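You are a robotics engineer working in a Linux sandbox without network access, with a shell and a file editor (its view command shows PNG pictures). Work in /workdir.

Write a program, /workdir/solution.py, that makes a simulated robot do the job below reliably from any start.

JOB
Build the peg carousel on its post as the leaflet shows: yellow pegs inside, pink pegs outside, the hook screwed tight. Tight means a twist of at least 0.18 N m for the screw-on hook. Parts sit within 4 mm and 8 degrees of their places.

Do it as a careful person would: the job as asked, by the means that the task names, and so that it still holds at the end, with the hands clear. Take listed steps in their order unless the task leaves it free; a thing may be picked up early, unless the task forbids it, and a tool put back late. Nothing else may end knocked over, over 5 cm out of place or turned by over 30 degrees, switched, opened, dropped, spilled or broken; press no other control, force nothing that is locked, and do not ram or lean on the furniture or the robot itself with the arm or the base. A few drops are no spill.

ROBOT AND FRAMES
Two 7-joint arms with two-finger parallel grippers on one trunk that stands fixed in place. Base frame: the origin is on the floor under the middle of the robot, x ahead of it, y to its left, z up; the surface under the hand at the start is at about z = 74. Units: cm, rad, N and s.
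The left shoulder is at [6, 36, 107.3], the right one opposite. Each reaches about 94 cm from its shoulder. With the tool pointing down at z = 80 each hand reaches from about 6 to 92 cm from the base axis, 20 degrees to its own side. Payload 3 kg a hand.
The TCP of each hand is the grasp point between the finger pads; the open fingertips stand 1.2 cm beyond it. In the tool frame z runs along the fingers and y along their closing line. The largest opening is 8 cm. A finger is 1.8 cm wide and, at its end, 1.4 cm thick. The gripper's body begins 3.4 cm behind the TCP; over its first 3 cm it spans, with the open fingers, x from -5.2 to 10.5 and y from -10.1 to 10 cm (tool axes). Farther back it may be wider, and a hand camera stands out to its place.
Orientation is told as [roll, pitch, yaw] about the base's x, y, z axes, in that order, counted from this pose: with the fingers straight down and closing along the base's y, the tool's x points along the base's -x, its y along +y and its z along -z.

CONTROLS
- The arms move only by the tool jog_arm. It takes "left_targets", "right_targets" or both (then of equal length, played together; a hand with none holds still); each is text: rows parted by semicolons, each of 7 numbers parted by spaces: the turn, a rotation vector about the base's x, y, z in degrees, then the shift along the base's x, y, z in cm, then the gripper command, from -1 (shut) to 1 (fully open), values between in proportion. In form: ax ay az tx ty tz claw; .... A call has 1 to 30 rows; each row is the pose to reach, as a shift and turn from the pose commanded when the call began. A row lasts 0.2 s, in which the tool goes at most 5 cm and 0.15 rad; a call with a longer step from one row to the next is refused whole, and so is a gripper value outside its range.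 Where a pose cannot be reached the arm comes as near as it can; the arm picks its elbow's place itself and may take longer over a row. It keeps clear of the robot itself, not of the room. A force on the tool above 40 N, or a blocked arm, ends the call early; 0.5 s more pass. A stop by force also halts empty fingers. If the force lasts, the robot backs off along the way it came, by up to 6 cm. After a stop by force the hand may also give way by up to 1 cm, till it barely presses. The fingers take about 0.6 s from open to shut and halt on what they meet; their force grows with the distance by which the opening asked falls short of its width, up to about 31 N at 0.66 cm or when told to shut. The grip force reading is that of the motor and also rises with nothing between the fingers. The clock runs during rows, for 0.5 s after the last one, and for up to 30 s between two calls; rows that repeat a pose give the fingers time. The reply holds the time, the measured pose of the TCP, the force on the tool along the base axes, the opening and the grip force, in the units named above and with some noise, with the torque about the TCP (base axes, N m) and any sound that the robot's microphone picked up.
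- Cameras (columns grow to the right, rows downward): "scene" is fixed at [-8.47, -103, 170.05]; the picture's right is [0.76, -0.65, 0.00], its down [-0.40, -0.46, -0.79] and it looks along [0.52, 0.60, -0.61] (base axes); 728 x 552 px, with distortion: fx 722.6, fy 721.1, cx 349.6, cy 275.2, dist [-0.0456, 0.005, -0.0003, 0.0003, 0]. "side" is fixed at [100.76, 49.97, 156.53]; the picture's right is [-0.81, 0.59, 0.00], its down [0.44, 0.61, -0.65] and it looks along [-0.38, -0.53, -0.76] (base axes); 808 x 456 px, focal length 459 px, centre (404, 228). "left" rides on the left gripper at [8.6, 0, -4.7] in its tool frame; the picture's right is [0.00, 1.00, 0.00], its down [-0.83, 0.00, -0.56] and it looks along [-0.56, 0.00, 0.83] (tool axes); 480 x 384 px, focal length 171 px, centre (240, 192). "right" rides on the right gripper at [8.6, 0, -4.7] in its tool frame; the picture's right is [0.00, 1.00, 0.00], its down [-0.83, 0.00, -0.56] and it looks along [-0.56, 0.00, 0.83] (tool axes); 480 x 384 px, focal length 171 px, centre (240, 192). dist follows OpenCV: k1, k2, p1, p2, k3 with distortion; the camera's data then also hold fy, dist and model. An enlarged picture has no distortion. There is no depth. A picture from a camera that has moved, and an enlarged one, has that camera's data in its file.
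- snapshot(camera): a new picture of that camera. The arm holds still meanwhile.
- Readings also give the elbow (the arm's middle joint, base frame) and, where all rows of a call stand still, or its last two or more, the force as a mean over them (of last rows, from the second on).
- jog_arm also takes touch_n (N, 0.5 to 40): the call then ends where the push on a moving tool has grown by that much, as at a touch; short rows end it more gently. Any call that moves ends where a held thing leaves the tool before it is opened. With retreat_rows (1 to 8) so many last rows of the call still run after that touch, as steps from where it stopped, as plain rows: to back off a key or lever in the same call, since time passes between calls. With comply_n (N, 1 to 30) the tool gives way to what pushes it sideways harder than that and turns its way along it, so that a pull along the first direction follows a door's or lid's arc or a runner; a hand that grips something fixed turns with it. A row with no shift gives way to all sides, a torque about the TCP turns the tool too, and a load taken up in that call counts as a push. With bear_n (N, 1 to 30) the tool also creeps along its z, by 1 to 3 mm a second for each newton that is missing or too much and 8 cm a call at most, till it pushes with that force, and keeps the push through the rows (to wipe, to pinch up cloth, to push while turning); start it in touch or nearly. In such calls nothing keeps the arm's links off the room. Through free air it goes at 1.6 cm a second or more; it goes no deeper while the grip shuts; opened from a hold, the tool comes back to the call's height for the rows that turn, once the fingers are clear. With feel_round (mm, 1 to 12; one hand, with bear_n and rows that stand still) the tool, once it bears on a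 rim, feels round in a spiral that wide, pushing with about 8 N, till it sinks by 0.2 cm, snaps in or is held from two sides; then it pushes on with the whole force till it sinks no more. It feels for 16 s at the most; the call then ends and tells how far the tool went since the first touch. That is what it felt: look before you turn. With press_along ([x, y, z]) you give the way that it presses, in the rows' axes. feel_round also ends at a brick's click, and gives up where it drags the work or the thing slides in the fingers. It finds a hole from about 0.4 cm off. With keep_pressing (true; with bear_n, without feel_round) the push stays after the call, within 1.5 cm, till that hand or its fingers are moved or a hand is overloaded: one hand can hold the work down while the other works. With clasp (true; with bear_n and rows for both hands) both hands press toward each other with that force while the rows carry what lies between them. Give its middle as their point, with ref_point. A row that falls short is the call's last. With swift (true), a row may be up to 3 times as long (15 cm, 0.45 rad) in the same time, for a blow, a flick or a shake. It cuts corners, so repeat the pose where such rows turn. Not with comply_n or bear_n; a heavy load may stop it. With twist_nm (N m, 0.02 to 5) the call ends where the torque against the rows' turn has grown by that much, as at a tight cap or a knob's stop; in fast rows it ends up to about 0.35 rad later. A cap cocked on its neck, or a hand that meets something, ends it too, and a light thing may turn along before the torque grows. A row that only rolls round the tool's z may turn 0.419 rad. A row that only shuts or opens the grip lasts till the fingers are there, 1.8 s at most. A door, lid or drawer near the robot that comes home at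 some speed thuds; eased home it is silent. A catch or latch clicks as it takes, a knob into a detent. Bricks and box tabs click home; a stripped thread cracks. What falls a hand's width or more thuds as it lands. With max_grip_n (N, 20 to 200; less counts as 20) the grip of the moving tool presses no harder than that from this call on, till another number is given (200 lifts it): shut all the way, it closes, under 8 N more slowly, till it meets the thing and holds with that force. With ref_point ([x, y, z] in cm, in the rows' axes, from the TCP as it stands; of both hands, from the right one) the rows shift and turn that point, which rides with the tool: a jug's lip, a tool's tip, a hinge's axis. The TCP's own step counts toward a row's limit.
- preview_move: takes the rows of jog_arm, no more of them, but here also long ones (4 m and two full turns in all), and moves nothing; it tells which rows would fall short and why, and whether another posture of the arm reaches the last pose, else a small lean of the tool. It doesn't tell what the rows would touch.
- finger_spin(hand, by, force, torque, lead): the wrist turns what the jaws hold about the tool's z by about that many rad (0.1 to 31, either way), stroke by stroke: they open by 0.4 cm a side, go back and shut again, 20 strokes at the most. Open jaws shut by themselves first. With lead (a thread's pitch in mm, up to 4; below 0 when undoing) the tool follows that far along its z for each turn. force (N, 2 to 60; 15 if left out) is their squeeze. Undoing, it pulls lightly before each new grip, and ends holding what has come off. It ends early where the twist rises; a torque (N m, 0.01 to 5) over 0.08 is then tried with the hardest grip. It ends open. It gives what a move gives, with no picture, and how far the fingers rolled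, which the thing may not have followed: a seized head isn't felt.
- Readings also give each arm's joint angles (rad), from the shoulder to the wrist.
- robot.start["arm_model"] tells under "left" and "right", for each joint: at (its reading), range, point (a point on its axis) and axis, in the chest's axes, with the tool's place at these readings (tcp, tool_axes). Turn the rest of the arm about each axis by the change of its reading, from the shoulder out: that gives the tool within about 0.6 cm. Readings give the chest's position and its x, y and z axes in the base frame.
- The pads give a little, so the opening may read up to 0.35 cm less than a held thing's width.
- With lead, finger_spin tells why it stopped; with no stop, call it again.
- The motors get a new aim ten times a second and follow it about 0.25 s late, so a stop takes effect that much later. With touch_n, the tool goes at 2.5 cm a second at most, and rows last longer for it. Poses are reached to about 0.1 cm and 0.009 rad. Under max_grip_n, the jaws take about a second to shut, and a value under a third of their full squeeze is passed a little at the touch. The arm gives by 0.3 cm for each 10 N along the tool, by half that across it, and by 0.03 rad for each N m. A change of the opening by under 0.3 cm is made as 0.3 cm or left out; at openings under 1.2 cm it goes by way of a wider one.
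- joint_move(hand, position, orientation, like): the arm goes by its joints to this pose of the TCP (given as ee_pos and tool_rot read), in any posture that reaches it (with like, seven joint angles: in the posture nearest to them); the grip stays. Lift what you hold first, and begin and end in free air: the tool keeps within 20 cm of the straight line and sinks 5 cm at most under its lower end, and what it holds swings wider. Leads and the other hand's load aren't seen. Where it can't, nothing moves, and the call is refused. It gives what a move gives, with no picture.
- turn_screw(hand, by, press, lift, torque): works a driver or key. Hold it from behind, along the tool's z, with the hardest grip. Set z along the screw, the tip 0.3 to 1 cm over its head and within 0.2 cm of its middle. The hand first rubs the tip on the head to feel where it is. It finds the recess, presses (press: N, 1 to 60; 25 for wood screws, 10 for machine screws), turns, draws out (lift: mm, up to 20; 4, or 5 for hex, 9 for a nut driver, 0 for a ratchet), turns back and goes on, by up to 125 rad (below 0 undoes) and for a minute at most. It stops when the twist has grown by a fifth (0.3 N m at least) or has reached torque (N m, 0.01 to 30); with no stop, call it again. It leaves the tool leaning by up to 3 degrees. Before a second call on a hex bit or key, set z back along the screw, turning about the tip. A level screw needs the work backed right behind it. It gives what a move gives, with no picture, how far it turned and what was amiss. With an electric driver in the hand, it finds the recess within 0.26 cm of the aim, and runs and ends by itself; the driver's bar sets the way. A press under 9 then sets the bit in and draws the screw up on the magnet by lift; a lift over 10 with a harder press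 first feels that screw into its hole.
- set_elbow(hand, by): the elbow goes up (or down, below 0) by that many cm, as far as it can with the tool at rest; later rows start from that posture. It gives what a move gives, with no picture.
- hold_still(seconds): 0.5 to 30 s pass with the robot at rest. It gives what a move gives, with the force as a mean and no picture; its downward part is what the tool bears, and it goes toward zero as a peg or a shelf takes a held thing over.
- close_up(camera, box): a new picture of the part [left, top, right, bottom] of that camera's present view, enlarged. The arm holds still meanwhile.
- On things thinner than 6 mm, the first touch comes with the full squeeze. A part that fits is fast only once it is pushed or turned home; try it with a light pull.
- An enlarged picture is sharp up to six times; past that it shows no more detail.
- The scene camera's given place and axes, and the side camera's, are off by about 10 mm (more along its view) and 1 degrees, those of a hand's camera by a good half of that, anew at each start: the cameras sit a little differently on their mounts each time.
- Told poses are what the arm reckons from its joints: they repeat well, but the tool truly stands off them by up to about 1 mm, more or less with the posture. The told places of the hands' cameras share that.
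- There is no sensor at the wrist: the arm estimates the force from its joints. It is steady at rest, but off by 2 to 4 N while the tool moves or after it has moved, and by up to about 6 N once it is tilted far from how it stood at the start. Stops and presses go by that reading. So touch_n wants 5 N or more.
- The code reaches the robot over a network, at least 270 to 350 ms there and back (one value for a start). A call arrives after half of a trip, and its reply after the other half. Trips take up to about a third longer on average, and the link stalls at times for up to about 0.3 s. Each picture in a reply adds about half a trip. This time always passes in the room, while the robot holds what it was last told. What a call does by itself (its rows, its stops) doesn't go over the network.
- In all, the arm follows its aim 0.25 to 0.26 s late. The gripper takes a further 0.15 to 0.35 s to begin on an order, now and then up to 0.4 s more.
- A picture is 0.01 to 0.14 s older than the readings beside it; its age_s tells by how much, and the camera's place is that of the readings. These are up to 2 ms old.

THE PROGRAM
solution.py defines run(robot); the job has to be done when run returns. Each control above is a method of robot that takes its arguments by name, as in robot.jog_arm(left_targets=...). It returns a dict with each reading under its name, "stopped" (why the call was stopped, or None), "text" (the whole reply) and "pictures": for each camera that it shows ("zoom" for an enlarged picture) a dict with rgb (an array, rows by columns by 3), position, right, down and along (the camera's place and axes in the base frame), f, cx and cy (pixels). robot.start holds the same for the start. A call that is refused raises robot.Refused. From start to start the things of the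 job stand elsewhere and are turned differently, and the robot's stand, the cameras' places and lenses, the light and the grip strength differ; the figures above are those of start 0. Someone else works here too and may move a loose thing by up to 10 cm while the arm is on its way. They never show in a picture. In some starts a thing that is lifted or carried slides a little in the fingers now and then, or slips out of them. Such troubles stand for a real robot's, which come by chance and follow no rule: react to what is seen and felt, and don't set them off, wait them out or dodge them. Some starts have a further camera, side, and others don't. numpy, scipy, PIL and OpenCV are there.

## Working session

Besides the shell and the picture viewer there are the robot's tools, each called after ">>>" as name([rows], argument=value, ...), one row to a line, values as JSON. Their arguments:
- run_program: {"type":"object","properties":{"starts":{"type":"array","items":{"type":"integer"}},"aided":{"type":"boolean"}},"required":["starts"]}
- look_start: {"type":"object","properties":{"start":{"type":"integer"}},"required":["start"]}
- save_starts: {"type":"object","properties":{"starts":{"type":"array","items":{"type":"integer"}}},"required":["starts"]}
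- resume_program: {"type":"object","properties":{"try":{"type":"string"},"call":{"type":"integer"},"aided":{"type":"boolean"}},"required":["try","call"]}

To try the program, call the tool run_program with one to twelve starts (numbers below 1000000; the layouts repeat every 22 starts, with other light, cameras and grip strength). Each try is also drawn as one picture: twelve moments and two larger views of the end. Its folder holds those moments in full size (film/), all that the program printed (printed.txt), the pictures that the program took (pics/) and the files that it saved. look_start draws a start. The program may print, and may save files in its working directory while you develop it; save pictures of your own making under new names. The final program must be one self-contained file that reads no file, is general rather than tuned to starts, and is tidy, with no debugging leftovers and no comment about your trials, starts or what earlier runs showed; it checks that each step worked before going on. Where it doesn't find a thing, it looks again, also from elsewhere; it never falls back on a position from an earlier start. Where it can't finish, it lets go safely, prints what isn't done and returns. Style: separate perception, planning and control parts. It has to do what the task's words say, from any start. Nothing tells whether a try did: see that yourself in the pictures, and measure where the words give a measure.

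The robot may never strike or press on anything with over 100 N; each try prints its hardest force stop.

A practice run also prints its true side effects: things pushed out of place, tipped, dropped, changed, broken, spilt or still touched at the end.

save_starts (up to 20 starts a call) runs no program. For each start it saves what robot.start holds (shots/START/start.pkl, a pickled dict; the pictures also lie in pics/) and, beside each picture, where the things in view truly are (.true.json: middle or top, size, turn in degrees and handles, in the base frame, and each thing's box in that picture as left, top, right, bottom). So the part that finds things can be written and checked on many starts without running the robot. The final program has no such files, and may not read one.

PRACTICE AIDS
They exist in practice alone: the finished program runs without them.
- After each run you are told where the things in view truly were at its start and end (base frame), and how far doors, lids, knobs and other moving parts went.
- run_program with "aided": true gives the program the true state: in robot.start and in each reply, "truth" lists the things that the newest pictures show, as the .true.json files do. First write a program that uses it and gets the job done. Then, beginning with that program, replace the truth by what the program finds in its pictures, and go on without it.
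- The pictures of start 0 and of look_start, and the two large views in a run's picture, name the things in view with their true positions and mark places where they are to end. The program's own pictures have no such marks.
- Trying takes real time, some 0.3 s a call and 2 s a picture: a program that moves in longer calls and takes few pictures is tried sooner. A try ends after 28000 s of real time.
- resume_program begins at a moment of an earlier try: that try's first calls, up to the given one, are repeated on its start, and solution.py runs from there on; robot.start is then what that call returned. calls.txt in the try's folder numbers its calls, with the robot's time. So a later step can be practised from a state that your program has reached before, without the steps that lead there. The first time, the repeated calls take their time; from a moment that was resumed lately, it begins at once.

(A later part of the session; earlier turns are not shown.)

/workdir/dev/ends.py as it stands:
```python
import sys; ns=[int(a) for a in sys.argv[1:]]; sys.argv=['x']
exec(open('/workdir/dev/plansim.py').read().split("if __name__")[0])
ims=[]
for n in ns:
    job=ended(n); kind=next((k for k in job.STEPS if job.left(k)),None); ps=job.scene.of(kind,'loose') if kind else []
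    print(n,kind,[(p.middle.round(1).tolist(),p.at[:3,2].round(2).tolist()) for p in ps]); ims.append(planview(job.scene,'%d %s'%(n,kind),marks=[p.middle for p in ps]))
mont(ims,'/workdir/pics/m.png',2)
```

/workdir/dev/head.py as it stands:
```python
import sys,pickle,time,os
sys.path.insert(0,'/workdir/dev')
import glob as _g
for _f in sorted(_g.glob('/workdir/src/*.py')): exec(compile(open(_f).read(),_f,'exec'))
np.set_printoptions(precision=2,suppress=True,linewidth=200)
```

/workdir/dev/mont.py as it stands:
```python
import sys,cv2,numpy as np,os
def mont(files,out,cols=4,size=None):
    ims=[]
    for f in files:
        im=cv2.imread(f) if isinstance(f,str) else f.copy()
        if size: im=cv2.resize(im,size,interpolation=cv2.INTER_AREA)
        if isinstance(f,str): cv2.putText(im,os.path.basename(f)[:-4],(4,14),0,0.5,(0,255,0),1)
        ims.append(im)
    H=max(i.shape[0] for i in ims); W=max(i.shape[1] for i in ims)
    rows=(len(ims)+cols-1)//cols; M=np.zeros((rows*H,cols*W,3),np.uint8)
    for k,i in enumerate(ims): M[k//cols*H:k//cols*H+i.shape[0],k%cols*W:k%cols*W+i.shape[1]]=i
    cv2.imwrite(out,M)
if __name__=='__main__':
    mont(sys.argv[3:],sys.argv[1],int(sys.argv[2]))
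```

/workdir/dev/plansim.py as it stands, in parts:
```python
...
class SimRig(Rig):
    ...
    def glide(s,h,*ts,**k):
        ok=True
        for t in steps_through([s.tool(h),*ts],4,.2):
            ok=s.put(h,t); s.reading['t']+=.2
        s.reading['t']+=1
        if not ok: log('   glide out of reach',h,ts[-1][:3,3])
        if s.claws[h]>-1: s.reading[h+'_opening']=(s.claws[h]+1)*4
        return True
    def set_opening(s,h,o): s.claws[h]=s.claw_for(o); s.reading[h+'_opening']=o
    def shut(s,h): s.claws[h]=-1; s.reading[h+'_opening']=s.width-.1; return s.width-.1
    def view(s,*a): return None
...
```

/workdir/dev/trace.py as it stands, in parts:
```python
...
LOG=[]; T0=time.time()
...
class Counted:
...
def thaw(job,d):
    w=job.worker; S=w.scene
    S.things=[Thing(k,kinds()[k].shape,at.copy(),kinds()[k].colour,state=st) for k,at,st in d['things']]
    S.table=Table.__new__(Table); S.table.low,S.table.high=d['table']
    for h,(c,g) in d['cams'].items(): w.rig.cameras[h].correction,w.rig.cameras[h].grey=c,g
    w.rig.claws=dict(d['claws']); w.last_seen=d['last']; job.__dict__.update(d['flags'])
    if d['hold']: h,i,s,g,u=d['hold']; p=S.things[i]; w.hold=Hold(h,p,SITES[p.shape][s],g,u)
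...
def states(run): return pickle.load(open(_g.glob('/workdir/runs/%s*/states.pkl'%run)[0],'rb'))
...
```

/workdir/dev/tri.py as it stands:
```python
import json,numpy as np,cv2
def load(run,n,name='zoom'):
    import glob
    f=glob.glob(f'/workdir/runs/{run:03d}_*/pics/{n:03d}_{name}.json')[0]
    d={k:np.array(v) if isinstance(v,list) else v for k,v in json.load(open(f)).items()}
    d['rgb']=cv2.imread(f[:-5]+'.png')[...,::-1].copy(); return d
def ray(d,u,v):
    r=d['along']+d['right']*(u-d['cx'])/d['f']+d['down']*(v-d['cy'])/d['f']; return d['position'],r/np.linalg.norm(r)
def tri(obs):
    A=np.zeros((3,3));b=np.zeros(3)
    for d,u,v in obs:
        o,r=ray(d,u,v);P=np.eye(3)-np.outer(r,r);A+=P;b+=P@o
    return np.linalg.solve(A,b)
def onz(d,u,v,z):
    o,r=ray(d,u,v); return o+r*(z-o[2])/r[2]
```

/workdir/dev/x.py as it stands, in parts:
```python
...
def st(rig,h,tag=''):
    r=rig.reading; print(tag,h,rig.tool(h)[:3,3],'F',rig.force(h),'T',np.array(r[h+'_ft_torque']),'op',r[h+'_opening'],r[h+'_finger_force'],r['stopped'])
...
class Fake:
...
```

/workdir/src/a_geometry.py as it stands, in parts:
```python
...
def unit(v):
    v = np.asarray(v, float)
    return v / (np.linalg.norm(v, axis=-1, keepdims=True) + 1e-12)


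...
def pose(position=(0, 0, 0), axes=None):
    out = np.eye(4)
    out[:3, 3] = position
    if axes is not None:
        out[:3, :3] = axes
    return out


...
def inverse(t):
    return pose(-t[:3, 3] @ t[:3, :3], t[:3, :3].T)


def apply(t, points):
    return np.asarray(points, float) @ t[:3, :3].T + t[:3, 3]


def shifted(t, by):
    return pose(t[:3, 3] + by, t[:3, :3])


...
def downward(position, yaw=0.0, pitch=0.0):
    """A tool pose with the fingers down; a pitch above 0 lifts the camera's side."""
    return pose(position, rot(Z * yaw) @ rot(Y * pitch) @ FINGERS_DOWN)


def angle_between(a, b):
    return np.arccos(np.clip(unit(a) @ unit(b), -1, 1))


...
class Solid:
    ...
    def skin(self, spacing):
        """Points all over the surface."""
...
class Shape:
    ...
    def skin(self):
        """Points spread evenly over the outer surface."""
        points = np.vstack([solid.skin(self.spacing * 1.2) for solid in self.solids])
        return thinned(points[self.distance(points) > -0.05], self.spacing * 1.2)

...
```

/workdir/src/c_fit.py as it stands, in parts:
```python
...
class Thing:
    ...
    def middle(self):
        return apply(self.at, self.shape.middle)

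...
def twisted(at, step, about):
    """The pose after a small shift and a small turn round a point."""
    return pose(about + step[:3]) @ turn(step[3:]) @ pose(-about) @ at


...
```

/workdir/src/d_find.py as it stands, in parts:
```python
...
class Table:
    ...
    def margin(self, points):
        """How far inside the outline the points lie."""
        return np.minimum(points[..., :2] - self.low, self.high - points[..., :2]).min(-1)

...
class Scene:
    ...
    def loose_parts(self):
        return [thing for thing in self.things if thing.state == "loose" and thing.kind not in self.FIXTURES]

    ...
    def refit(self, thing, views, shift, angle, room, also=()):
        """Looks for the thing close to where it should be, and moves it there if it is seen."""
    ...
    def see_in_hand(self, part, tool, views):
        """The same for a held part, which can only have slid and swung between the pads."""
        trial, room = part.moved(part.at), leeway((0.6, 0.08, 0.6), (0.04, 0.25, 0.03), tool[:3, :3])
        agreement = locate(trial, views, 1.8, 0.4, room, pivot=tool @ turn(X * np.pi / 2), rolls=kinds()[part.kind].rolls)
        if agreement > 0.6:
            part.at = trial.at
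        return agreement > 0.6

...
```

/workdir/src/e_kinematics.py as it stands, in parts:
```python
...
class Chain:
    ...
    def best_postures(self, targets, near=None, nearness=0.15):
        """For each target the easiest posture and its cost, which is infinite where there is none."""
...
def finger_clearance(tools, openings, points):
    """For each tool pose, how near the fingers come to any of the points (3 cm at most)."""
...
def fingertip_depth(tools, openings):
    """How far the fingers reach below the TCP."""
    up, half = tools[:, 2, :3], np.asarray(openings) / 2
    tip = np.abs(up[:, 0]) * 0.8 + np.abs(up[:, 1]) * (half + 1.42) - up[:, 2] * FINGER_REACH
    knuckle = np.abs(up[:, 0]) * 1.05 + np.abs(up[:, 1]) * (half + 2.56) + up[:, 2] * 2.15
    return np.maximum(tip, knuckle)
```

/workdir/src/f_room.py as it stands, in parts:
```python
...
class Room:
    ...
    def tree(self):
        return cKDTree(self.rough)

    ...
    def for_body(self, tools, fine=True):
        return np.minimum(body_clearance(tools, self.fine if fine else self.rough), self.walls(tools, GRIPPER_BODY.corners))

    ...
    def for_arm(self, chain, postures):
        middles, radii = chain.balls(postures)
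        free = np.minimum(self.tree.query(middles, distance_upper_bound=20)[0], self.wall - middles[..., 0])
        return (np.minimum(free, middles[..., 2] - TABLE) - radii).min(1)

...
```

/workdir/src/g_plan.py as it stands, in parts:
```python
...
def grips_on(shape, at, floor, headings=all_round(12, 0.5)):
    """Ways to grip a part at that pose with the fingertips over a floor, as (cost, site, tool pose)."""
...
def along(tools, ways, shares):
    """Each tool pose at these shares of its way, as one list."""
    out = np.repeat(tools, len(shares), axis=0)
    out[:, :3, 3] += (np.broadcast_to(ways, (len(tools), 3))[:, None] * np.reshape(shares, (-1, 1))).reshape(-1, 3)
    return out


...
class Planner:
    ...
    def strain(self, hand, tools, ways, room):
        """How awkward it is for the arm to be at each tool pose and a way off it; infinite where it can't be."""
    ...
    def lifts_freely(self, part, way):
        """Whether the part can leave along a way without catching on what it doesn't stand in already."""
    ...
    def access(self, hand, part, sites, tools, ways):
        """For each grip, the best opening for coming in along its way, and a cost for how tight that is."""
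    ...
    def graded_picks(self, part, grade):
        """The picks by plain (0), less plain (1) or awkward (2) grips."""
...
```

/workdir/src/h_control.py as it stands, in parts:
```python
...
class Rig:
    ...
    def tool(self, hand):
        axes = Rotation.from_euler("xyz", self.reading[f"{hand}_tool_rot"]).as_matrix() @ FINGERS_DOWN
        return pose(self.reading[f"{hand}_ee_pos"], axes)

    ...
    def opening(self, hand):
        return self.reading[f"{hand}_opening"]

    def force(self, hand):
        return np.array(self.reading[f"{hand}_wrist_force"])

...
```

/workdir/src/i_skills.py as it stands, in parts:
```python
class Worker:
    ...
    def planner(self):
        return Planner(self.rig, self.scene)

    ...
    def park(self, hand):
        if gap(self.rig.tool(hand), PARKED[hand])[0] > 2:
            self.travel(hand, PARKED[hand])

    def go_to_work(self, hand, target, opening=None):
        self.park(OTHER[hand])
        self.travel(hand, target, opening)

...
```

View /workdir/runs/027_start20/film.png

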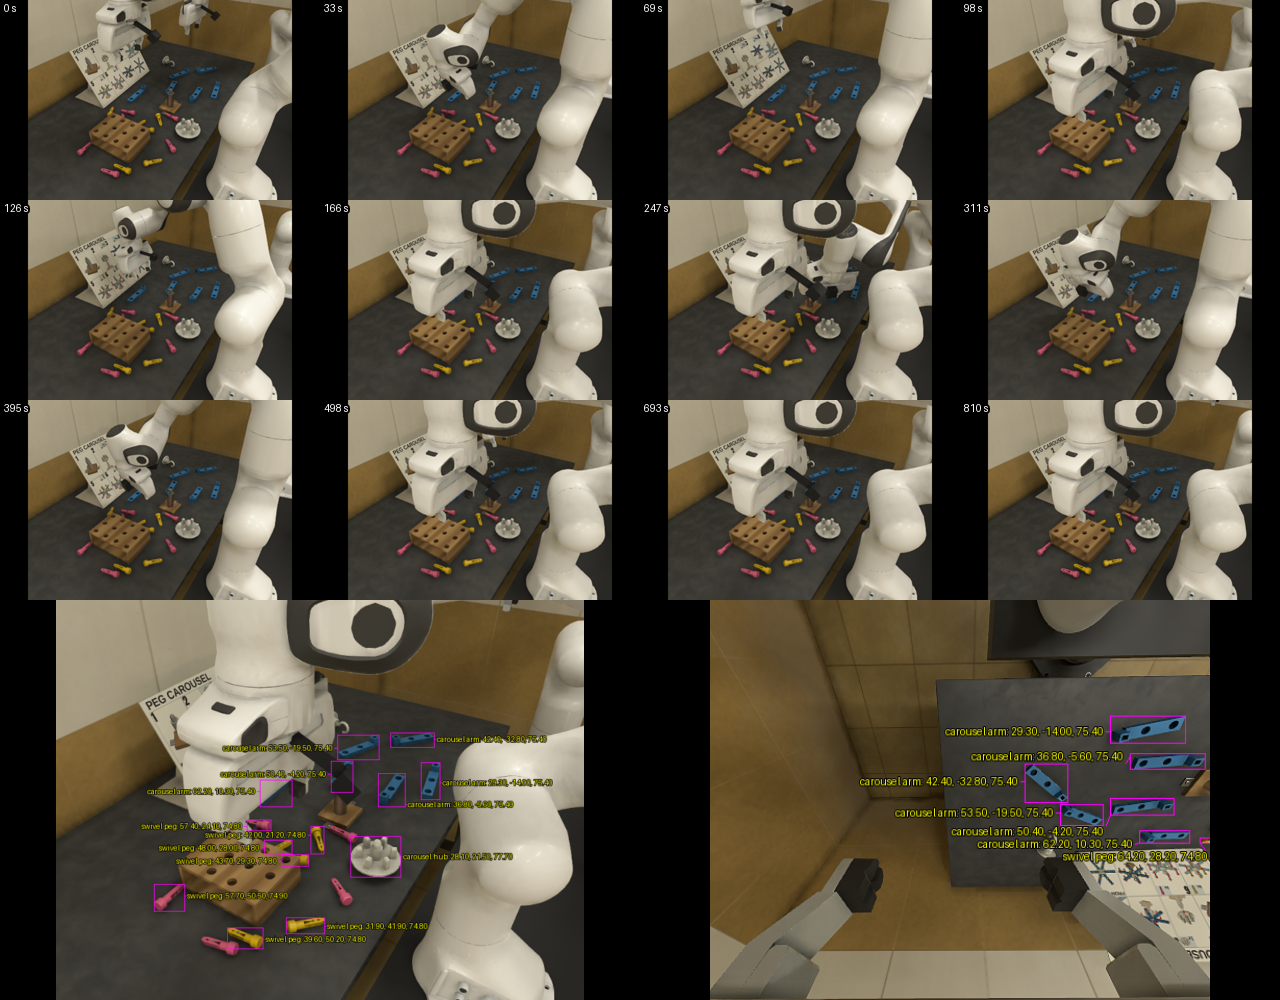

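```bash
cd /workdir; cat > dev/why.py <<'E'
import sys; _a=sys.argv; sys.argv=['x']
exec(open('/workdir/dev/plansim.py').read().split("if __name__")[0]); sys.argv=_a
def begun(n):
    job=Job(Fake(n)); d=pickle.load(open(f'/workdir/data/state_{n}.pkl','rb')); thaw(job,d); job.worker.rig.reading=d['reading']; return job
def nearest(job,p): return min(job.scene.things,key=lambda t:np.linalg.norm(t.middle[:2]-p))
def why(job,part):
    plan=job.worker.planner(); gs=grips_on(part.shape,part.at,TABLE)
    for site in SITES[part.shape]:
        g=[x for x in gs if x[1] is site]
        if not g: continue
        tools=np.array([x[2] for x in g]); out=[]
        for h in HANDS:
            room=plan.room(h,part); st=plan.strain(h,tools,Z*7,room); b=room.for_body(tools); f=finger_clearance(tools,site.width+.6,room.fine)
            op,t=plan.access(h,part,np.array([site]*len(g)),tools,np.tile(Z*7,(len(g),1)))
            out.append('%s reach %d(min %.1f) body %d fing %d acc %d all %d'%(h,np.isfinite(st).sum(),st.min(),(b>.45).sum(),(f>.15).sum(),np.isfinite(t).sum(),np.isfinite(t+st).sum()))
        print(site.point,len(g),*out,sep=' | ')
    print('lifts',plan.lifts_freely(part,Z*7),[len(plan.graded_picks(part,k)) for k in range(3)])
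E
python3 - <<'E'
exec(open('/workdir/dev/why.py').read())
for n,p in ((1,(88.9,-5.5)),(8,(85.8,-12.8)),(3,(75.3,7.4)),(6,(66.9,20.1))):
    job=begun(n); part=nearest(job,p); print(n,part.kind,part.middle); why(job,part)
print(job.worker.rig.chains['left'].low,job.worker.rig.chains['left'].high)
E
cat /tmp/psA.txt /tmp/psB.txt | cut -c1-260
```

```text
1 arm [88.87 -5.5  75.33]
(4, 0, 0.6) | 14 | left reach 0(min inf) body 0 fing 14 acc 0 all 0 | right reach 0(min inf) body 0 fing 14 acc 0 all 0
(5.5, 0, 0.6) | 14 | left reach 0(min inf) body 0 fing 14 acc 0 all 0 | right reach 0(min inf) body 0 fing 14 acc 0 all 0
(7.5, 0, 0.6) | 14 | left reach 0(min inf) body 0 fing 14 acc 0 all 0 | right reach 0(min inf) body 0 fing 14 acc 0 all 0
(9.5, 0, 0.6) | 14 | left reach 0(min inf) body 0 fing 12 acc 0 all 0 | right reach 0(min inf) body 0 fing 12 acc 0 all 0
(11.4, 0, 0.6) | 14 | left reach 0(min inf) body 0 fing 14 acc 0 all 0 | right reach 0(min inf) body 0 fing 14 acc 0 all 0
(0, 0, 1.9) | 14 | left reach 0(min inf) body 0 fing 14 acc 0 all 0 | right reach 0(min inf) body 0 fing 14 acc 0 all 0
(0, 0, 2.1) | 14 | left reach 0(min inf) body 7 fing 14 acc 7 all 0 | right reach 0(min inf) body 7 fing 14 acc 7 all 0
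lifts True [0, 0, 0]
8 arm [ 85.81 -12.79  75.31]
(4, 0, 0.6) | 14 | left reach 0(min inf) body 8 fing 14 acc 7 all 0 | right reach 0(min inf) body 8 fing 14 acc 7 all 0
(5.5, 0, 0.6) | 14 | left reach 0(min inf) body 7 fing 14 acc 7 all 0 | right reach 0(min inf) body 7 fing 14 acc 7 all 0
(7.5, 0, 0.6) | 14 | left reach 0(min inf) body 7 fing 14 acc 6 all 0 | right reach 0(min inf) body 7 fing 14 acc 6 all 0
(9.5, 0, 0.6) | 14 | left reach 0(min inf) body 6 fing 14 acc 6 all 0 | right reach 0(min inf) body 6 fing 14 acc 6 all 0
(11.4, 0, 0.6) | 14 | left reach 0(min inf) body 6 fing 14 acc 6 all 0 | right reach 0(min inf) body 6 fing 14 acc 6 all 0
(0, 0, 1.9) | 14 | left reach 0(min inf) body 12 fing 14 acc 11 all 0 | right reach 0(min inf) body 12 fing 14 acc 11 all 0
(0, 0, 2.1) | 14 | left reach 0(min inf) body 7 fing 14 acc 7 all 0 | right reach 0(min inf) body 7 fing 14 acc 7 all 0
lifts True [0, 0, 0]
3 yellow peg [75.35  7.44 74.82]
(0, 0, -2.75) | 14 | left reach 8(min 0.0) body 0 fing 0 acc 0 all 0 | right reach 0(min inf) body 0 fing 0 acc 0 all 0
(0, 0, -3.1) | 14 | left reach 8(min 0.0) body 0 fing 0 acc 0 all 0 | right reach 0(min inf) body 0 fing 0 acc 0 all 0
(0, 0, -0.6) | 14 | left reach 8(min 0.0) body 0 fing 0 acc 0 all 0 | right reach 0(min inf) body 0 fing 0 acc 0 all 0
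(0, 0, -4.3) | 14 | left reach 8(min 0.0) body 0 fing 0 acc 0 all 0 | right reach 0(min inf) body 0 fing 0 acc 0 all 0
(0, 0, -3.45) | 14 | left reach 6(min 0.1) body 2 fing 4 acc 0 all 0 | right reach 4(min 0.1) body 2 fing 4 acc 0 all 0
lifts True [0, 0, 0]
6 yellow peg [66.92 20.1  74.84]
(0, 0, -2.75) | 14 | left reach 14(min 0.1) body 0 fing 14 acc 0 all 0 | right reach 2(min 0.1) body 0 fing 14 acc 0 all 0
(0, 0, -3.1) | 14 | left reach 14(min 0.1) body 0 fing 14 acc 0 all 0 | right reach 4(min 0.1) body 0 fing 14 acc 0 all 0
(0, 0, -0.6) | 14 | left reach 14(min 0.1) body 0 fing 14 acc 0 all 0 | right reach 2(min 0.7) body 0 fing 14 acc 0 all 0
(0, 0, -4.3) | 14 | left reach 14(min 0.1) body 0 fing 14 acc 0 all 0 | right reach 4(min 0.1) body 0 fing 14 acc 0 all 0
(0, 0, -3.45) | 14 | left reach 10(min 0.0) body 0 fing 8 acc 0 all 0 | right reach 0(min inf) body 0 fing 8 acc 0 all 0
lifts True [0, 0, 0]
[-2.86 -1.73 -2.86  0.75 -2.86 -0.58 -3.65] [2.86 1.73 2.86 3.04 2.86 3.12 2.08]
```

```bash
cd /workdir; python3 - <<'E'
exec(open('/workdir/dev/why.py').read())
for n,p in ((1,(88.9,-5.5)),(8,(85.8,-12.8))):
    job=begun(n); part=nearest(job,p); plan=job.worker.planner(); print(part.at[:3,3])
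    for h in HANDS:
      ch=plan.chains[h]; print(h,ch.points[0],ch.points[1])
      for yaw in (0,np.pi):
        for pitch in (30,45,60):
            t=pose(part.at[:3,3]+Z*2.4,rot(-Y*np.radians(pitch))@rot(Z*yaw)@FINGERS_DOWN)
            q,c=ch.best_postures(t); print(n,h,round(yaw),pitch,'d %.1f'%np.linalg.norm(t[:3,3]-20.7*t[:3,2]-ch.points[0]),c,q[0],plan.room(h,part).for_arm(ch,q),plan.room(h,part).for_body(t[None]))
E
cat /tmp/psA.txt /tmp/psB.txt | cut -c1-260
```

```text
[ 89.08 -11.24  73.93]
left [  6.02  35.98 107.32] [  6.02  35.98 107.32]
1 left 0 30 d 87.7 [inf] [ 0.6   1.58 -0.18  0.8  -0.15  0.89  0.7 ] [-6.84] [-0.04]
1 left 0 45 d 84.7 [inf] [ 0.61  1.68 -0.37  0.8  -0.24  0.64  0.92] [-10.85] [-1.79]
1 left 0 60 d 83.1 [inf] [ 0.69  1.68  0.71  0.8   1.66 -0.53 -2.12] [-6.2] [-4.42]
1 left 3 30 d 87.7 [inf] [ 0.58  1.63 -0.14  0.8  -0.19  0.92 -2.45] [-9.79] [2.65]
1 left 3 45 d 84.7 [inf] [ 0.6   1.68 -0.31  0.8  -0.31  0.65 -2.22] [-11.34] [1.75]
1 left 3 60 d 83.1 [inf] [ 0.71  1.64 -0.58  0.8  -0.53  0.39 -1.75] [-6.72] [-1.39]
right [  6.02 -36.02 107.32] [  6.02 -36.02 107.32]
1 right 0 30 d 77.9 [inf] [ 0.36  1.4  -0.12  0.8  -0.13  0.49  0.47] [-3.36] [-0.04]
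1 right 0 45 d 74.6 [0.61] [ 0.49  1.39 -0.38  0.97 -0.12  0.1   0.67] [-5.12] [-1.79]
1 right 0 60 d 72.7 [1.62] [ 0.69  1.59 -0.82  0.97  0.13 -0.15  0.9 ] [-4.02] [-4.42]
1 right 3 30 d 77.9 [inf] [ 0.33  1.39 -0.06  0.8  -0.22  0.5  -2.64] [-3.42] [2.65]
1 right 3 45 d 74.6 [0.67] [ 0.43  1.37 -0.29  0.95 -0.38  0.12 -2.3 ] [-3.62] [1.75]
1 right 3 60 d 72.7 [1.52] [ 0.67  1.58 -0.86  0.97 -0.16 -0.15 -1.94] [-4.01] [-1.39]
[85.46 -7.06 73.91]
left [  6.01  35.99 107.29] [  6.01  35.99 107.29]
8 left 0 30 d 82.5 [inf] [ 0.61  1.38 -0.18  0.8  -0.18  0.63  0.73] [4.05] [-0.04]
8 left 0 45 d 79.5 [inf] [ 0.62  1.59 -0.35  0.8  -0.3   0.46  0.98] [-7.12] [-1.81]
8 left 0 60 d 77.9 [inf] [ 0.66  1.64  0.43  0.8   1.66 -0.53 -1.75] [-7.96] [-4.44]
8 left 3 30 d 82.5 [inf] [ 0.58  1.4  -0.14  0.8  -0.23  0.65 -2.4 ] [2.65] [1.]
8 left 3 45 d 79.5 [inf] [ 0.59  1.58 -0.28  0.8  -0.4   0.47 -2.13] [-7.5] [-0.1]
8 left 3 60 d 77.9 [inf] [ 0.79  1.51 -0.66  0.8  -0.68  0.21 -1.53] [-0.87] [-0.8]
right [  6.01 -36.01 107.29] [  6.01 -36.01 107.29]
8 right 0 30 d 76.0 [0.31] [ 0.47  1.27 -0.18  1.02 -0.13  0.39  0.56] [-0.5] [-0.04]
8 right 0 45 d 72.8 [0.2] [ 0.65  1.32 -0.47  1.15 -0.11  0.04  0.78] [-4.45] [-1.81]
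8 right 0 60 d 71.1 [1.06] [ 0.87  1.56 -0.87  1.16  0.22 -0.18  0.91] [-5.29] [-4.44]
8 right 3 30 d 76.0 [0.35] [ 0.41  1.26 -0.1   1.01 -0.28  0.4  -2.51] [-0.52] [1.]
8 right 3 45 d 72.8 [0.19] [ 0.58  1.29 -0.41  1.13 -0.4   0.06 -2.15] [-4.09] [-0.1]
8 right 3 60 d 71.1 [0.92] [ 0.43  1.28 -0.19  0.96 -1.88  0.23 -0.9 ] [-3.41] [-0.8]
```

```bash
cd /workdir; grep -n "^#" runs/023_start0/log.txt | head -4; cat > solution.py <<'E'
exec(open('/workdir/dev/x.py').read()); exec(open('/workdir/dev/trace.py').read())
def run(robot):
    job=Job(Counted(robot)); d=states('023_start0')[1]; thaw(job,d); w=job.worker; rig=w.rig; S=w.scene
    for h in HANDS: w.park(h)
    tests=[('arm',(6,0,1.2),0,0),('arm',(8,0,1.2),0.7,0),('arm',(8,0,1.2),0.7,1),('peg',-2.4,0,0),('peg',-2.4,0.4,1),('peg',-0.7,0,1),('peg',-2.4,0.4,0),('peg',-3.4,0,1)]
    used=[]
    for name,p,pitch,mode in tests:
        plan=w.planner(); best=None
        for part in [t for t in S.loose_parts() if t.kind.endswith(name) and t not in used]:
            top=apply(part.at,p) if name=='arm' else apply(part.at,(0,0,p))+Z*(1.1 if p>-1.3 else .78)
            h='right' if top[1]<0 else 'left'; room=plan.room(h,part)
            for k in range(4):
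                way=5*unit((part.at[:3,0] if name=='arm' else part.at[:3,2])*(1,1,0))@rot(Z*(k*np.pi/2))
                if name=='arm' and k%2==0: continue
                t=downward(top,0,pitch); t=shifted(t,Z*fingertip_depth(t[None],0)[0]); t[:2,3]-=(t[:3,2]*1.2)[:2]
                ps=along(t[None],way,(0,.5,1)); sk=np.vstack([part.skin()+way*s for s in (0,.5,1)])
                c=min(room.for_body(ps).min()-.5,room.tree.query(sk)[0].min()-1,S.table.margin(sk).min()-2)-10*np.isinf(plan.strain(h,t[None],Z*5,room)[0])+.3*(k%2==len(used)%2)
                if best is None or c>best[0]: best=(c,part,h,t,way,k)
        c,part,h,t,way,k=best; used.append(part); m0=part.at.copy()
        w.go_to_work(h,shifted(t,Z*4),8); S.refit(part,[rig.view(h,part.middle,9)],1,.25,PROPPED); t=shifted(t,part.at[:3,3]-m0[:3,3]); m0=part.middle; a0=part.at
        rig.shut(h); rig.glide(h,shifted(t,Z*.8)); f0=rig.force(h); rig.glide(h,shifted(t,-Z*.25)); f1=rig.force(h); z=rig.tool(h)[2,3]-t[2,3]
        if mode: rig.glide(h,shifted(rig.tool(h),way),step=.6,bear_n=6,press_along=[0,0,-1])
        else: rig.glide(h,shifted(t,way-Z*.25),step=.6)
        f2=rig.force(h); z2=rig.tool(h)[2,3]-t[2,3]; rig.glide(h,shifted(rig.tool(h),Z*5)); rig.set_opening(h,8)
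        part.at=shifted(part.at,way); v=rig.view(h); ok=S.refit(part,[v],3,.8,PROPPED)
        print(name,p,pitch,mode,'k',k,'c %.1f'%c,'F',f1-f0,f2-f0,'z %.2f %.2f'%(z,z2),'way',way[:2],'moved',(part.middle-m0)[:2],'turn %.0f'%np.degrees(gap(part.at,a0)[1]),ok)
E
cat /tmp/psA.txt /tmp/psB.txt | cut -c1-260
```

```text
1:#0 t0 r0 survey
5:#45 t71 r79 pick right arm site(4, 0, 0.6) [ 59.59 -23.66  75.52] tilt15 open3.8 cost0.55
9:#56 t116 r98 put_down right arm site(4, 0, 0.6) [ 65.47 -48.49  75.57] tilt15 open4.1 cost0.05
12:#64 t129 r110 pick right yellow peg site(0, 0, -2.75) [57.14 -5.83 75.53] tilt0 open3.4 cost0.03
5 undone ['3 x yellow peg to mount', '6 x pink peg to mount', 'the last check'] picks 21 downs 9 overs 5 unreach 3 real 160 ['While winding up: there is no room to put the yellow peg down.', 'the left hand has no free way.']
16 undone ['1 x yellow peg to mount', '6 x pink peg to mount', 'the last check'] picks 21 downs 8 overs 6 unreach 0 real 119 ['no yellow peg is in sight.']
```

>>> run_program(starts=[0])

```text
start 0: the program ran to its end; ended at 175 s after 92 calls; force stops 0; side effects: none; picture: runs/028_start0/film.png
truly, at the start (base frame, cm): carousel hub middle [46.0, 14.9, 77.7], turned -71.0 degrees; carousel arm middle [58.8, -22.2, 75.4], turned 120.0 degrees; carousel arm middle [50.6, -37.9, 75.4], turned -92.0 degrees; carousel arm middle [75.6, -19.2, 75.4], turned -79.0 degrees; carousel arm middle [85.7, -52.7, 75.4], turned -55.0 degrees; carousel arm middle [71.7, -38.9, 75.4], turned 104.0 degrees; carousel arm middle [46.5, -11.7, 75.4], turned -175.0 degrees; swivel peg middle [50.8, 3.7, 74.8], turned -8.0 degrees; swivel peg middle [56.1, 5.1, 74.8], turned -170.0 degrees; swivel peg middle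 [63.2, -2.2, 74.8], turned 109.0 degrees; swivel peg middle [57.2, -6.6, 74.8], turned -180.0 degrees; swivel peg middle [79.9, -4.8, 74.8], turned 101.0 degrees; swivel peg middle [82.0, -15.6, 74.8], turned 140.0 degrees; swivel peg middle [74.5, -4.4, 74.9], turned 5.0 degrees; swivel peg middle [79.8, 25.9, 74.8], turned 148.0 degrees; swivel peg middle [69.8, -16.2, 74.9], turned -33.0 degrees
truly, at the end (base frame, cm): carousel hub middle [46.0, 14.9, 77.7], turned -71.0 degrees; carousel arm middle [58.8, -22.2, 75.4], turned 120.0 degrees; carousel arm middle [45.7, -37.8, 75.4], turned -91.0 degrees; carousel arm middle [75.6, -19.2, 75.4], turned -79.0 degrees; carousel arm middle [85.7, -52.7, 75.4], turned -55.0 degrees; carousel arm middle [76.5, -37.6, 75.4], turned 105.0 degrees; carousel arm middle [47.0, -16.7, 75.4], turned -175.0 degrees; swivel peg middle [50.4, 2.0, 74.8], turned -26.0 degrees; swivel peg middle [56.1, 5.1, 74.8], turned -170.0 degrees; swivel peg middle [63.2, -2.2, 74.8], turned 109.0 degrees; swivel peg middle [55.6, -6.7, 74.9], turned 4.0 degrees; swivel peg middle [79.9, -4.8, 74.8], turned 101.0 degrees; swivel peg middle [82.9, -14.5, 74.8], turned 139.0 degrees; swivel peg middle [72.6, -3.8, 74.8], turned 170.0 degrees; swivel peg middle [79.8, 25.9, 74.8], turned 148.0 degrees; swivel peg middle [69.8, -16.2, 74.9], turned -33.0 degrees
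arm (6, 0, 1.2) 0 0 k 1 c 2.7 F [-1.6  0.1  6. ] [-2.8  1.3 10.6] z 0.07 0.08 way [4.85 1.23] moved [4.78 1.26] turn 0 True
arm (8, 0, 1.2) 0.7 0 k 1 c 2.2 F [-3.4 -2.4 10.1] [ 3.8 -1.8 17.5] z 0.05 0.05 way [-5.    0.17] moved [-4.83  0.25] turn 2 True
arm (8, 0, 1.2) 0.7 1 k 3 c -2.4 F [0.5 0.3 7.4] [ 4.3 -1.  18.9] z 0.06 0.07 way [ 0.46 -4.98] moved [ 0.44 -4.95] turn 1 True
peg -2.4 0 0 k 3 c 0.8 F [ 0.9  0.3 10.6] [0.8 0.5 1.7] z 0.32 -0.88 way [-5.   -0.03] moved [-1.62 -0.09] turn 46 True
peg -2.4 0.4 1 k 0 c 1.4 F [ 2.3 -0.3  7.9] [-2.  -0.7  3.9] z 0.09 -0.19 way [-0.68 -4.95] moved [-0.37 -1.76] turn 126 True
peg -0.7 0 1 k 1 c 0.7 F [-0.2 -1.7  2. ] [ 1.2 -0.8 -0.2] z -0.10 -0.95 way [-4.91  0.94] moved [-1.81  0.6 ] turn 102 True
peg -2.4 0.4 0 k 2 c 0.1 F [ 0.6 -1.   4. ] [-0.2 -0.8  0.4] z -0.14 -0.41 way [3.01 3.99] moved [0.14 0.36] turn 5 True
peg -3.4 0 1 k 0 c 0.6 F [-1.3 -0.2  4.8] [-2.3 -0.7  4. ] z 0.07 0.09 way [3.21 3.84] moved [0.86 1.09] turn 109 True
```

```bash
cd /workdir; cat > solution.py <<'E'
exec(open('/workdir/dev/x.py').read()); exec(open('/workdir/dev/trace.py').read())
def run(robot):
    job=Job(Counted(robot)); d=states('023_start0')[1]; thaw(job,d); w=job.worker; rig=w.rig; S=w.scene
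    for h in HANDS: w.park(h)
    tests=[('arm',1,25,0),('arm',1,45,30),('arm',4,45,45),('peg',0,25,0),('peg',0,40,0),('peg',0,55,0),('peg',0,40,45),('peg',2,35,30),('peg',4,0,0),('peg',4,12,15),('peg',4,0,45),('peg',3,45,15)]
    for name,si,skew,pitch in tests:
      try:
        plan=w.planner(); best=None
        for part in [t for t in S.loose_parts() if t.kind.endswith(name)]:
            site=SITES[part.shape][si]; h='right' if part.middle[1]<0 else 'left'; room=plan.room(h,part)
            for sg in (1,-1):
                def grips(): 
                    at=twisted(part.at,np.r_[0,0,0,Z*sg*np.radians(skew)],apply(part.at,site.point))
                    return at,[t for c,s,t in grips_on(part.shape,at,TABLE) if s is site and abs(np.degrees(angle_between(t[:3,2],-Z))-pitch)<9]
                at,ts=grips()
                for t in ts:
                    loc=apply(inverse(t),part.skin()); op=min(8,2*np.abs(loc[np.abs(loc[:,0])<1.1,1]).max()+1.0)
                    c=min(room.for_body(t[None])[0]-.4,finger_clearance(t[None],op,room.fine)[0]-.3,room.tree.query(apply(at,part.shape.skin))[0].min()-.3,1)-min(plan.strain(h,t[None],Z*7,room)[0],10)*.3
                    if best is None or c>best[0]: best=(c,part,h,t,at,op,site)
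        c,part,h,t,at,op,site=best; m0=part.at.copy()
        w.go_to_work(h,shifted(t,Z*7),op); S.refit(part,[rig.view(h,part.middle,9)],1,.25,PROPPED); dd=part.middle-apply(m0,part.shape.middle); t=shifted(t,dd*(1,1,0)); at=shifted(at,dd*(1,1,0))
        rig.glide(h,shifted(t,Z*3)); ok=rig.glide(h,t,touch_n=9); o=rig.shut(h); f=rig.force(h); rig.glide(h,shifted(t,Z*6))
        part.at=shifted(at,Z*6); want=part.at; v=rig.view(h,part.middle,part.shape.radius+2); cv2.imwrite('t%02d.png'%tests.index((name,si,skew,pitch)),cv2.resize(v.rgb[...,::-1],(360,288)))
        seen=S.see_in_hand(part,rig.tool(h),[v]); ax=0 if name=='arm' else 2
        print(name,si,skew,pitch,'c %.1f'%c,ok,'open %.1f -> %.2f %.2f (w %.2f)'%(op,o,rig.opening(h),site.width),'F',f,seen,LOG[-1].split('agree')[1][:5],'off',part.middle-apply(want,part.shape.middle),'ang %.0f'%np.degrees(angle_between(part.at[:3,ax],want[:3,ax])))
        rig.glide(h,shifted(t,Z*.1),touch_n=9); rig.set_opening(h,min(8,rig.opening(h)+1.4)); rig.glide(h,shifted(t,Z*7)); part.at=at; S.refit(part,[rig.view(h,part.middle,11)],2.5,.8,PROPPED)
      except Trouble as e: print(e)
E
cat /tmp/psA.txt /tmp/psB.txt | cut -c1-260
```

```text
5 undone ['3 x yellow peg to mount', '6 x pink peg to mount', 'the last check'] picks 21 downs 9 overs 5 unreach 3 real 160 ['While winding up: there is no room to put the yellow peg down.', 'the left hand has no free way.']
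16 undone ['1 x yellow peg to mount', '6 x pink peg to mount', 'the last check'] picks 21 downs 8 overs 6 unreach 0 real 119 ['no yellow peg is in sight.']
17 undone ['1 x yellow peg to mount', '6 x pink peg to mount', 'the last check'] picks 23 downs 9 overs 7 unreach 1 real 114 ['While winding up: there is no room to put the yellow peg down.', 'the left hand has no free way.']
18 undone ['1 x yellow peg to mount', '6 x pink peg to mount', 'the last check'] picks 23 downs 10 overs 6 unreach 0 real 117 ['no yellow peg can be gripped.']
```

>>> run_program(starts=[0])

```text
start 0: the program ran to its end; ended at 320 s after 162 calls; force stops 0; side effects: none; picture: runs/029_start0/film.png
truly, at the start (base frame, cm): carousel hub middle [46.0, 14.9, 77.7], turned -71.0 degrees; carousel arm middle [58.8, -22.2, 75.4], turned 120.0 degrees; carousel arm middle [50.6, -37.9, 75.4], turned -92.0 degrees; carousel arm middle [75.6, -19.2, 75.4], turned -79.0 degrees; carousel arm middle [85.7, -52.7, 75.4], turned -55.0 degrees; carousel arm middle [71.7, -38.9, 75.4], turned 104.0 degrees; carousel arm middle [46.5, -11.7, 75.4], turned -175.0 degrees; swivel peg middle [50.8, 3.7, 74.8], turned -8.0 degrees; swivel peg middle [56.1, 5.1, 74.8], turned -170.0 degrees; swivel peg middle [63.2, -2.2, 74.8], turned 109.0 degrees; swivel peg middle [57.2, -6.6, 74.8], turned -180.0 degrees; swivel peg middle [79.9, -4.8, 74.8], turned 101.0 degrees; swivel peg middle [82.0, -15.6, 74.8], turned 140.0 degrees; swivel peg middle [74.5, -4.4, 74.9], turned 5.0 degrees; swivel peg middle [79.8, 25.9, 74.8], turned 148.0 degrees; swivel peg middle [69.8, -16.2, 74.9], turned -33.0 degrees
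truly, at the end (base frame, cm): carousel hub middle [46.0, 14.9, 77.7], turned -71.0 degrees; carousel arm middle [58.8, -22.2, 75.4], turned 120.0 degrees; carousel arm middle [50.6, -37.9, 75.4], turned -92.0 degrees; carousel arm middle [75.6, -19.2, 75.4], turned -79.0 degrees; carousel arm middle [85.7, -52.7, 75.4], turned -55.0 degrees; carousel arm middle [72.2, -38.7, 75.4], turned 33.0 degrees; carousel arm middle [47.0, -8.7, 75.4], turned -149.0 degrees; swivel peg middle [50.8, 3.7, 74.8], turned -8.0 degrees; swivel peg middle [56.1, 5.0, 74.8], turned -169.0 degrees; swivel peg middle [63.3, -2.5, 74.8], turned 146.0 degrees; swivel peg middle [58.9, -7.1, 74.9], turned -130.0 degrees; swivel peg middle [79.9, -4.8, 74.8], turned 101.0 degrees; swivel peg middle [82.0, -15.6, 74.8], turned 140.0 degrees; swivel peg middle [74.4, -3.9, 74.9], turned 79.0 degrees; swivel peg middle [80.4, 25.6, 74.8], turned -170.0 degrees; swivel peg middle [69.8, -16.2, 74.9], turned -33.0 degrees
arm 1 25 0 c 1.0 True open 5.0 -> 2.65 2.65 (w 2.70) F [1.  0.1 0.2] True  0.95 off [-0.03  0.13  0.06] ang 1
arm 1 45 30 c 1.0 True open 8.0 -> 2.67 2.67 (w 2.70) F [2.5 0.  0.8] True  0.99 off [ 0.11  0.2  -0.  ] ang 1
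arm 4 45 45 c 0.6 True open 6.8 -> 2.71 2.71 (w 2.70) F [ 1.6 -0.7  8.2] False  0.27 off [0. 0. 0.] ang 0
peg 0 25 0 c 1.0 True open 4.4 -> 1.38 1.38 (w 1.56) F [-0.3  0.5  0.6] True  0.97 off [ 0.06 -0.28  0.05] ang 2
peg 0 40 0 c 1.0 True open 5.2 -> 1.38 1.38 (w 1.56) F [2.  0.2 1.6] True  0.97 off [-0.06  0.09 -0.08] ang 1
peg 0 55 0 c 1.0 True open 6.5 -> 2.07 2.07 (w 1.56) F [0.2 0.5 0.6] True  0.61 off [ 0.85 -0.57 -0.27] ang 12
peg 0 40 45 c 0.7 True open 6.6 -> 1.40 1.40 (w 1.56) F [ 1.  -1.8  1.9] True  0.98 off [ 0.   -0.09 -0.13] ang 0
peg 2 35 30 c 0.9 True open 3.9 -> 2.25 2.25 (w 2.20) F [ 0.6 -0.2  0. ] False  0.39 off [0. 0. 0.] ang 0
peg 4 0 0 c 1.0 True open 8.0 -> 6.85 6.85 (w 6.90) F [1.5 0.7 0.4] True  0.92 off [ 0.32  0.   -0.02] ang 2
peg 4 12 15 c 1.0 True open 8.0 -> 6.85 6.85 (w 6.90) F [ 0.5 -0.1  0.3] True  0.70 off [-0.26 -0.   -0.18] ang 6
peg 4 0 45 c 0.1 True open 8.0 -> 6.85 6.85 (w 6.90) F [-0.6  1.3  0.8] True  0.99 off [-0.06 -0.06 -0.05] ang 1
peg 3 45 15 c 1.0 True open 5.6 -> 1.08 1.08 (w 1.10) F [ 0.1 -0.2  1. ] True  0.97 off [-0.06  0.03 -0.07] ang 0
```

```bash
cd /workdir; python3 - <<'E'
exec(open('/workdir/dev/x.py').read())
mont([cv2.imread('/workdir/runs/029_start0/t%02d.png'%k) for k in (2,5,7,9)],'/workdir/pics/m.png',4)
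E
cat /tmp/psA.txt /tmp/psB.txt | cut -c1-260; ps aux | grep plansim | head -3
```

```text
5 undone ['3 x yellow peg to mount', '6 x pink peg to mount', 'the last check'] picks 21 downs 9 overs 5 unreach 3 real 160 ['While winding up: there is no room to put the yellow peg down.', 'the left hand has no free way.']
9 undone ['1 x pink peg to mount', 'the last check'] picks 26 downs 7 overs 12 unreach 3 real 256 ['no pink peg can be gripped.']
12 undone ['1 x hub to mount', '6 x arm to mount', '1 x hook to mount'] picks 8 downs 7 overs 0 unreach 0 real 24 ['While winding up: there is no room to put the yellow peg down.', 'there is no room to put the yellow peg down.']
13 undone ['3 x yellow peg to mount', '6 x pink peg to mount', 'the last check'] picks 22 downs 10 overs 5 unreach 8 real 111 ['While winding up: there is no room to put the yellow peg down.', 'the right hand has no free way.']
14 undone ['2 x arm to mount', '1 x hook to mount', '6 x yellow peg to mount'] picks 17 downs 9 overs 0 unreach 0 real 42 ['While winding up: the right hand has no free way.', 'the right hand has no free way.']
15 undone ['1 x hub to mount', '6 x arm to mount', '1 x hook to mount'] picks 6 downs 5 overs 0 unreach 0 real 12 ['While winding up: there is no room to put the arm down.', 'there is no room to put the arm down.']
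16 undone ['1 x yellow peg to mount', '6 x pink peg to mount', 'the last check'] picks 21 downs 8 overs 6 unreach 0 real 119 ['no yellow peg is in sight.']
17 undone ['1 x yellow peg to mount', '6 x pink peg to mount', 'the last check'] picks 23 downs 9 overs 7 unreach 1 real 114 ['While winding up: there is no room to put the yellow peg down.', 'the left hand has no free way.']
18 undone ['1 x yellow peg to mount', '6 x pink peg to mount', 'the last check'] picks 23 downs 10 overs 6 unreach 0 real 117 ['no yellow peg can be gripped.']
19 undone ['1 x yellow peg to mount', '6 x pink peg to mount', 'the last check'] picks 21 downs 8 overs 6 unreach 1 real 142 ['no yellow peg can be gripped.']
agent    21698  0.0  0.0   4320  2632 ?        S    09:50   0:00 grep plansim
```

View /workdir/pics/m.png

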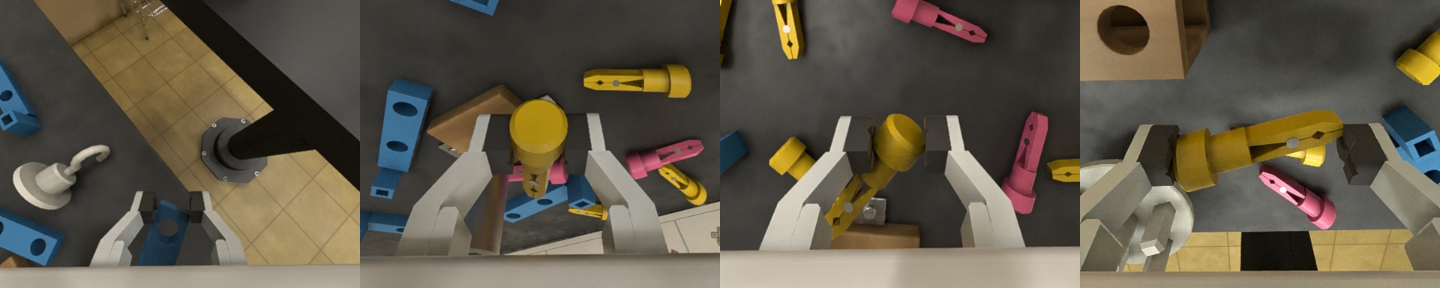

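```bash
cd /workdir; for n in 5 13 14 17 12 15; do echo "== $n"; grep -m1 -B4 '!!' /tmp/plan_$n.txt | cut -c1-150 || tail -3 /tmp/plan_$n.txt; done; tail -2 /tmp/plan_12.txt /tmp/plan_15.txt | cut -c1-150; python3 dev/ends.py 9 18 19 15 14 12
```

```text
== 5
#0 t668 r138 hand_over to right [0.   0.   0.05] [ 50.7  -30.45  88.36]
   glide out of reach left [ 49.28 -27.52  85.6 ]
   glide out of reach left [ 47.55 -23.92  90.08]
#0 t685 r139 mount on arm [45.33 -4.39 88.05] tilt0 cost0.03
   !! the left hand has no free way
== 13
   glide out of reach right [58.29 16.38 96.13]
   glide out of reach right [59.55 19.01 94.2 ]
   glide out of reach right [60.46 20.89 92.82]
#0 t660 r528 mount on arm [70.6  -4.38 88.22] tilt15 cost0.30
   !! the right hand has no free way
== 14
#0 t327 r589 mount on hub [ 60.76 -24.49  86.77] tilt0 cost0.06
#0 t336 r590 pick right arm site(5.5, 0, 0.6) [ 43.54 -67.96  75.35] tilt0 open4.5 cost0.15
#0 t345 r590 mount on hub [ 45.17 -24.48  86.77] tilt0 cost0.08
#0 t355 r591 pick left arm site(5.5, 0, 0.6) [48.79 41.8  75.35] tilt0 open4.5 cost0.14
   !! the right hand has no free way
== 17
#0 t764 r220 pick left yellow peg site(0, 0, -3.45) [79.78 26.86 75.35] tilt0 open8.0 cost0.98
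   glide out of reach left [79.78 26.86 75.35]
#0 t780 r222 hand_over to right [0.   0.   0.29] [56.91 15.36 93.12]
#0 t799 r222 mount on arm [50.4  -0.53 88.28] tilt30 cost0.60
   !! the left hand has no free way
== 12
== 15
9 pink peg [([69.4, 18.9, 74.8], [0.04, 0.99, 0.12])]
18 yellow peg [([79.8, 14.6, 75.5], [-0.5, -0.78, 0.37])]
19 yellow peg [([57.2, 10.0, 74.9], [0.63, -0.76, 0.12])]
15 hub [([31.5, -6.4, 77.7], [0.0, -0.0, 1.0])]
14 arm [([41.7, -37.9, 75.3], [0.0, 0.0, 1.0]), ([48.7, 42.0, 75.5], [-0.0, 0.0, 1.0])]
12 hub [([52.6, -10.5, 77.7], [-0.0, -0.0, 1.0])]tail: option used in invalid context -- 2
```

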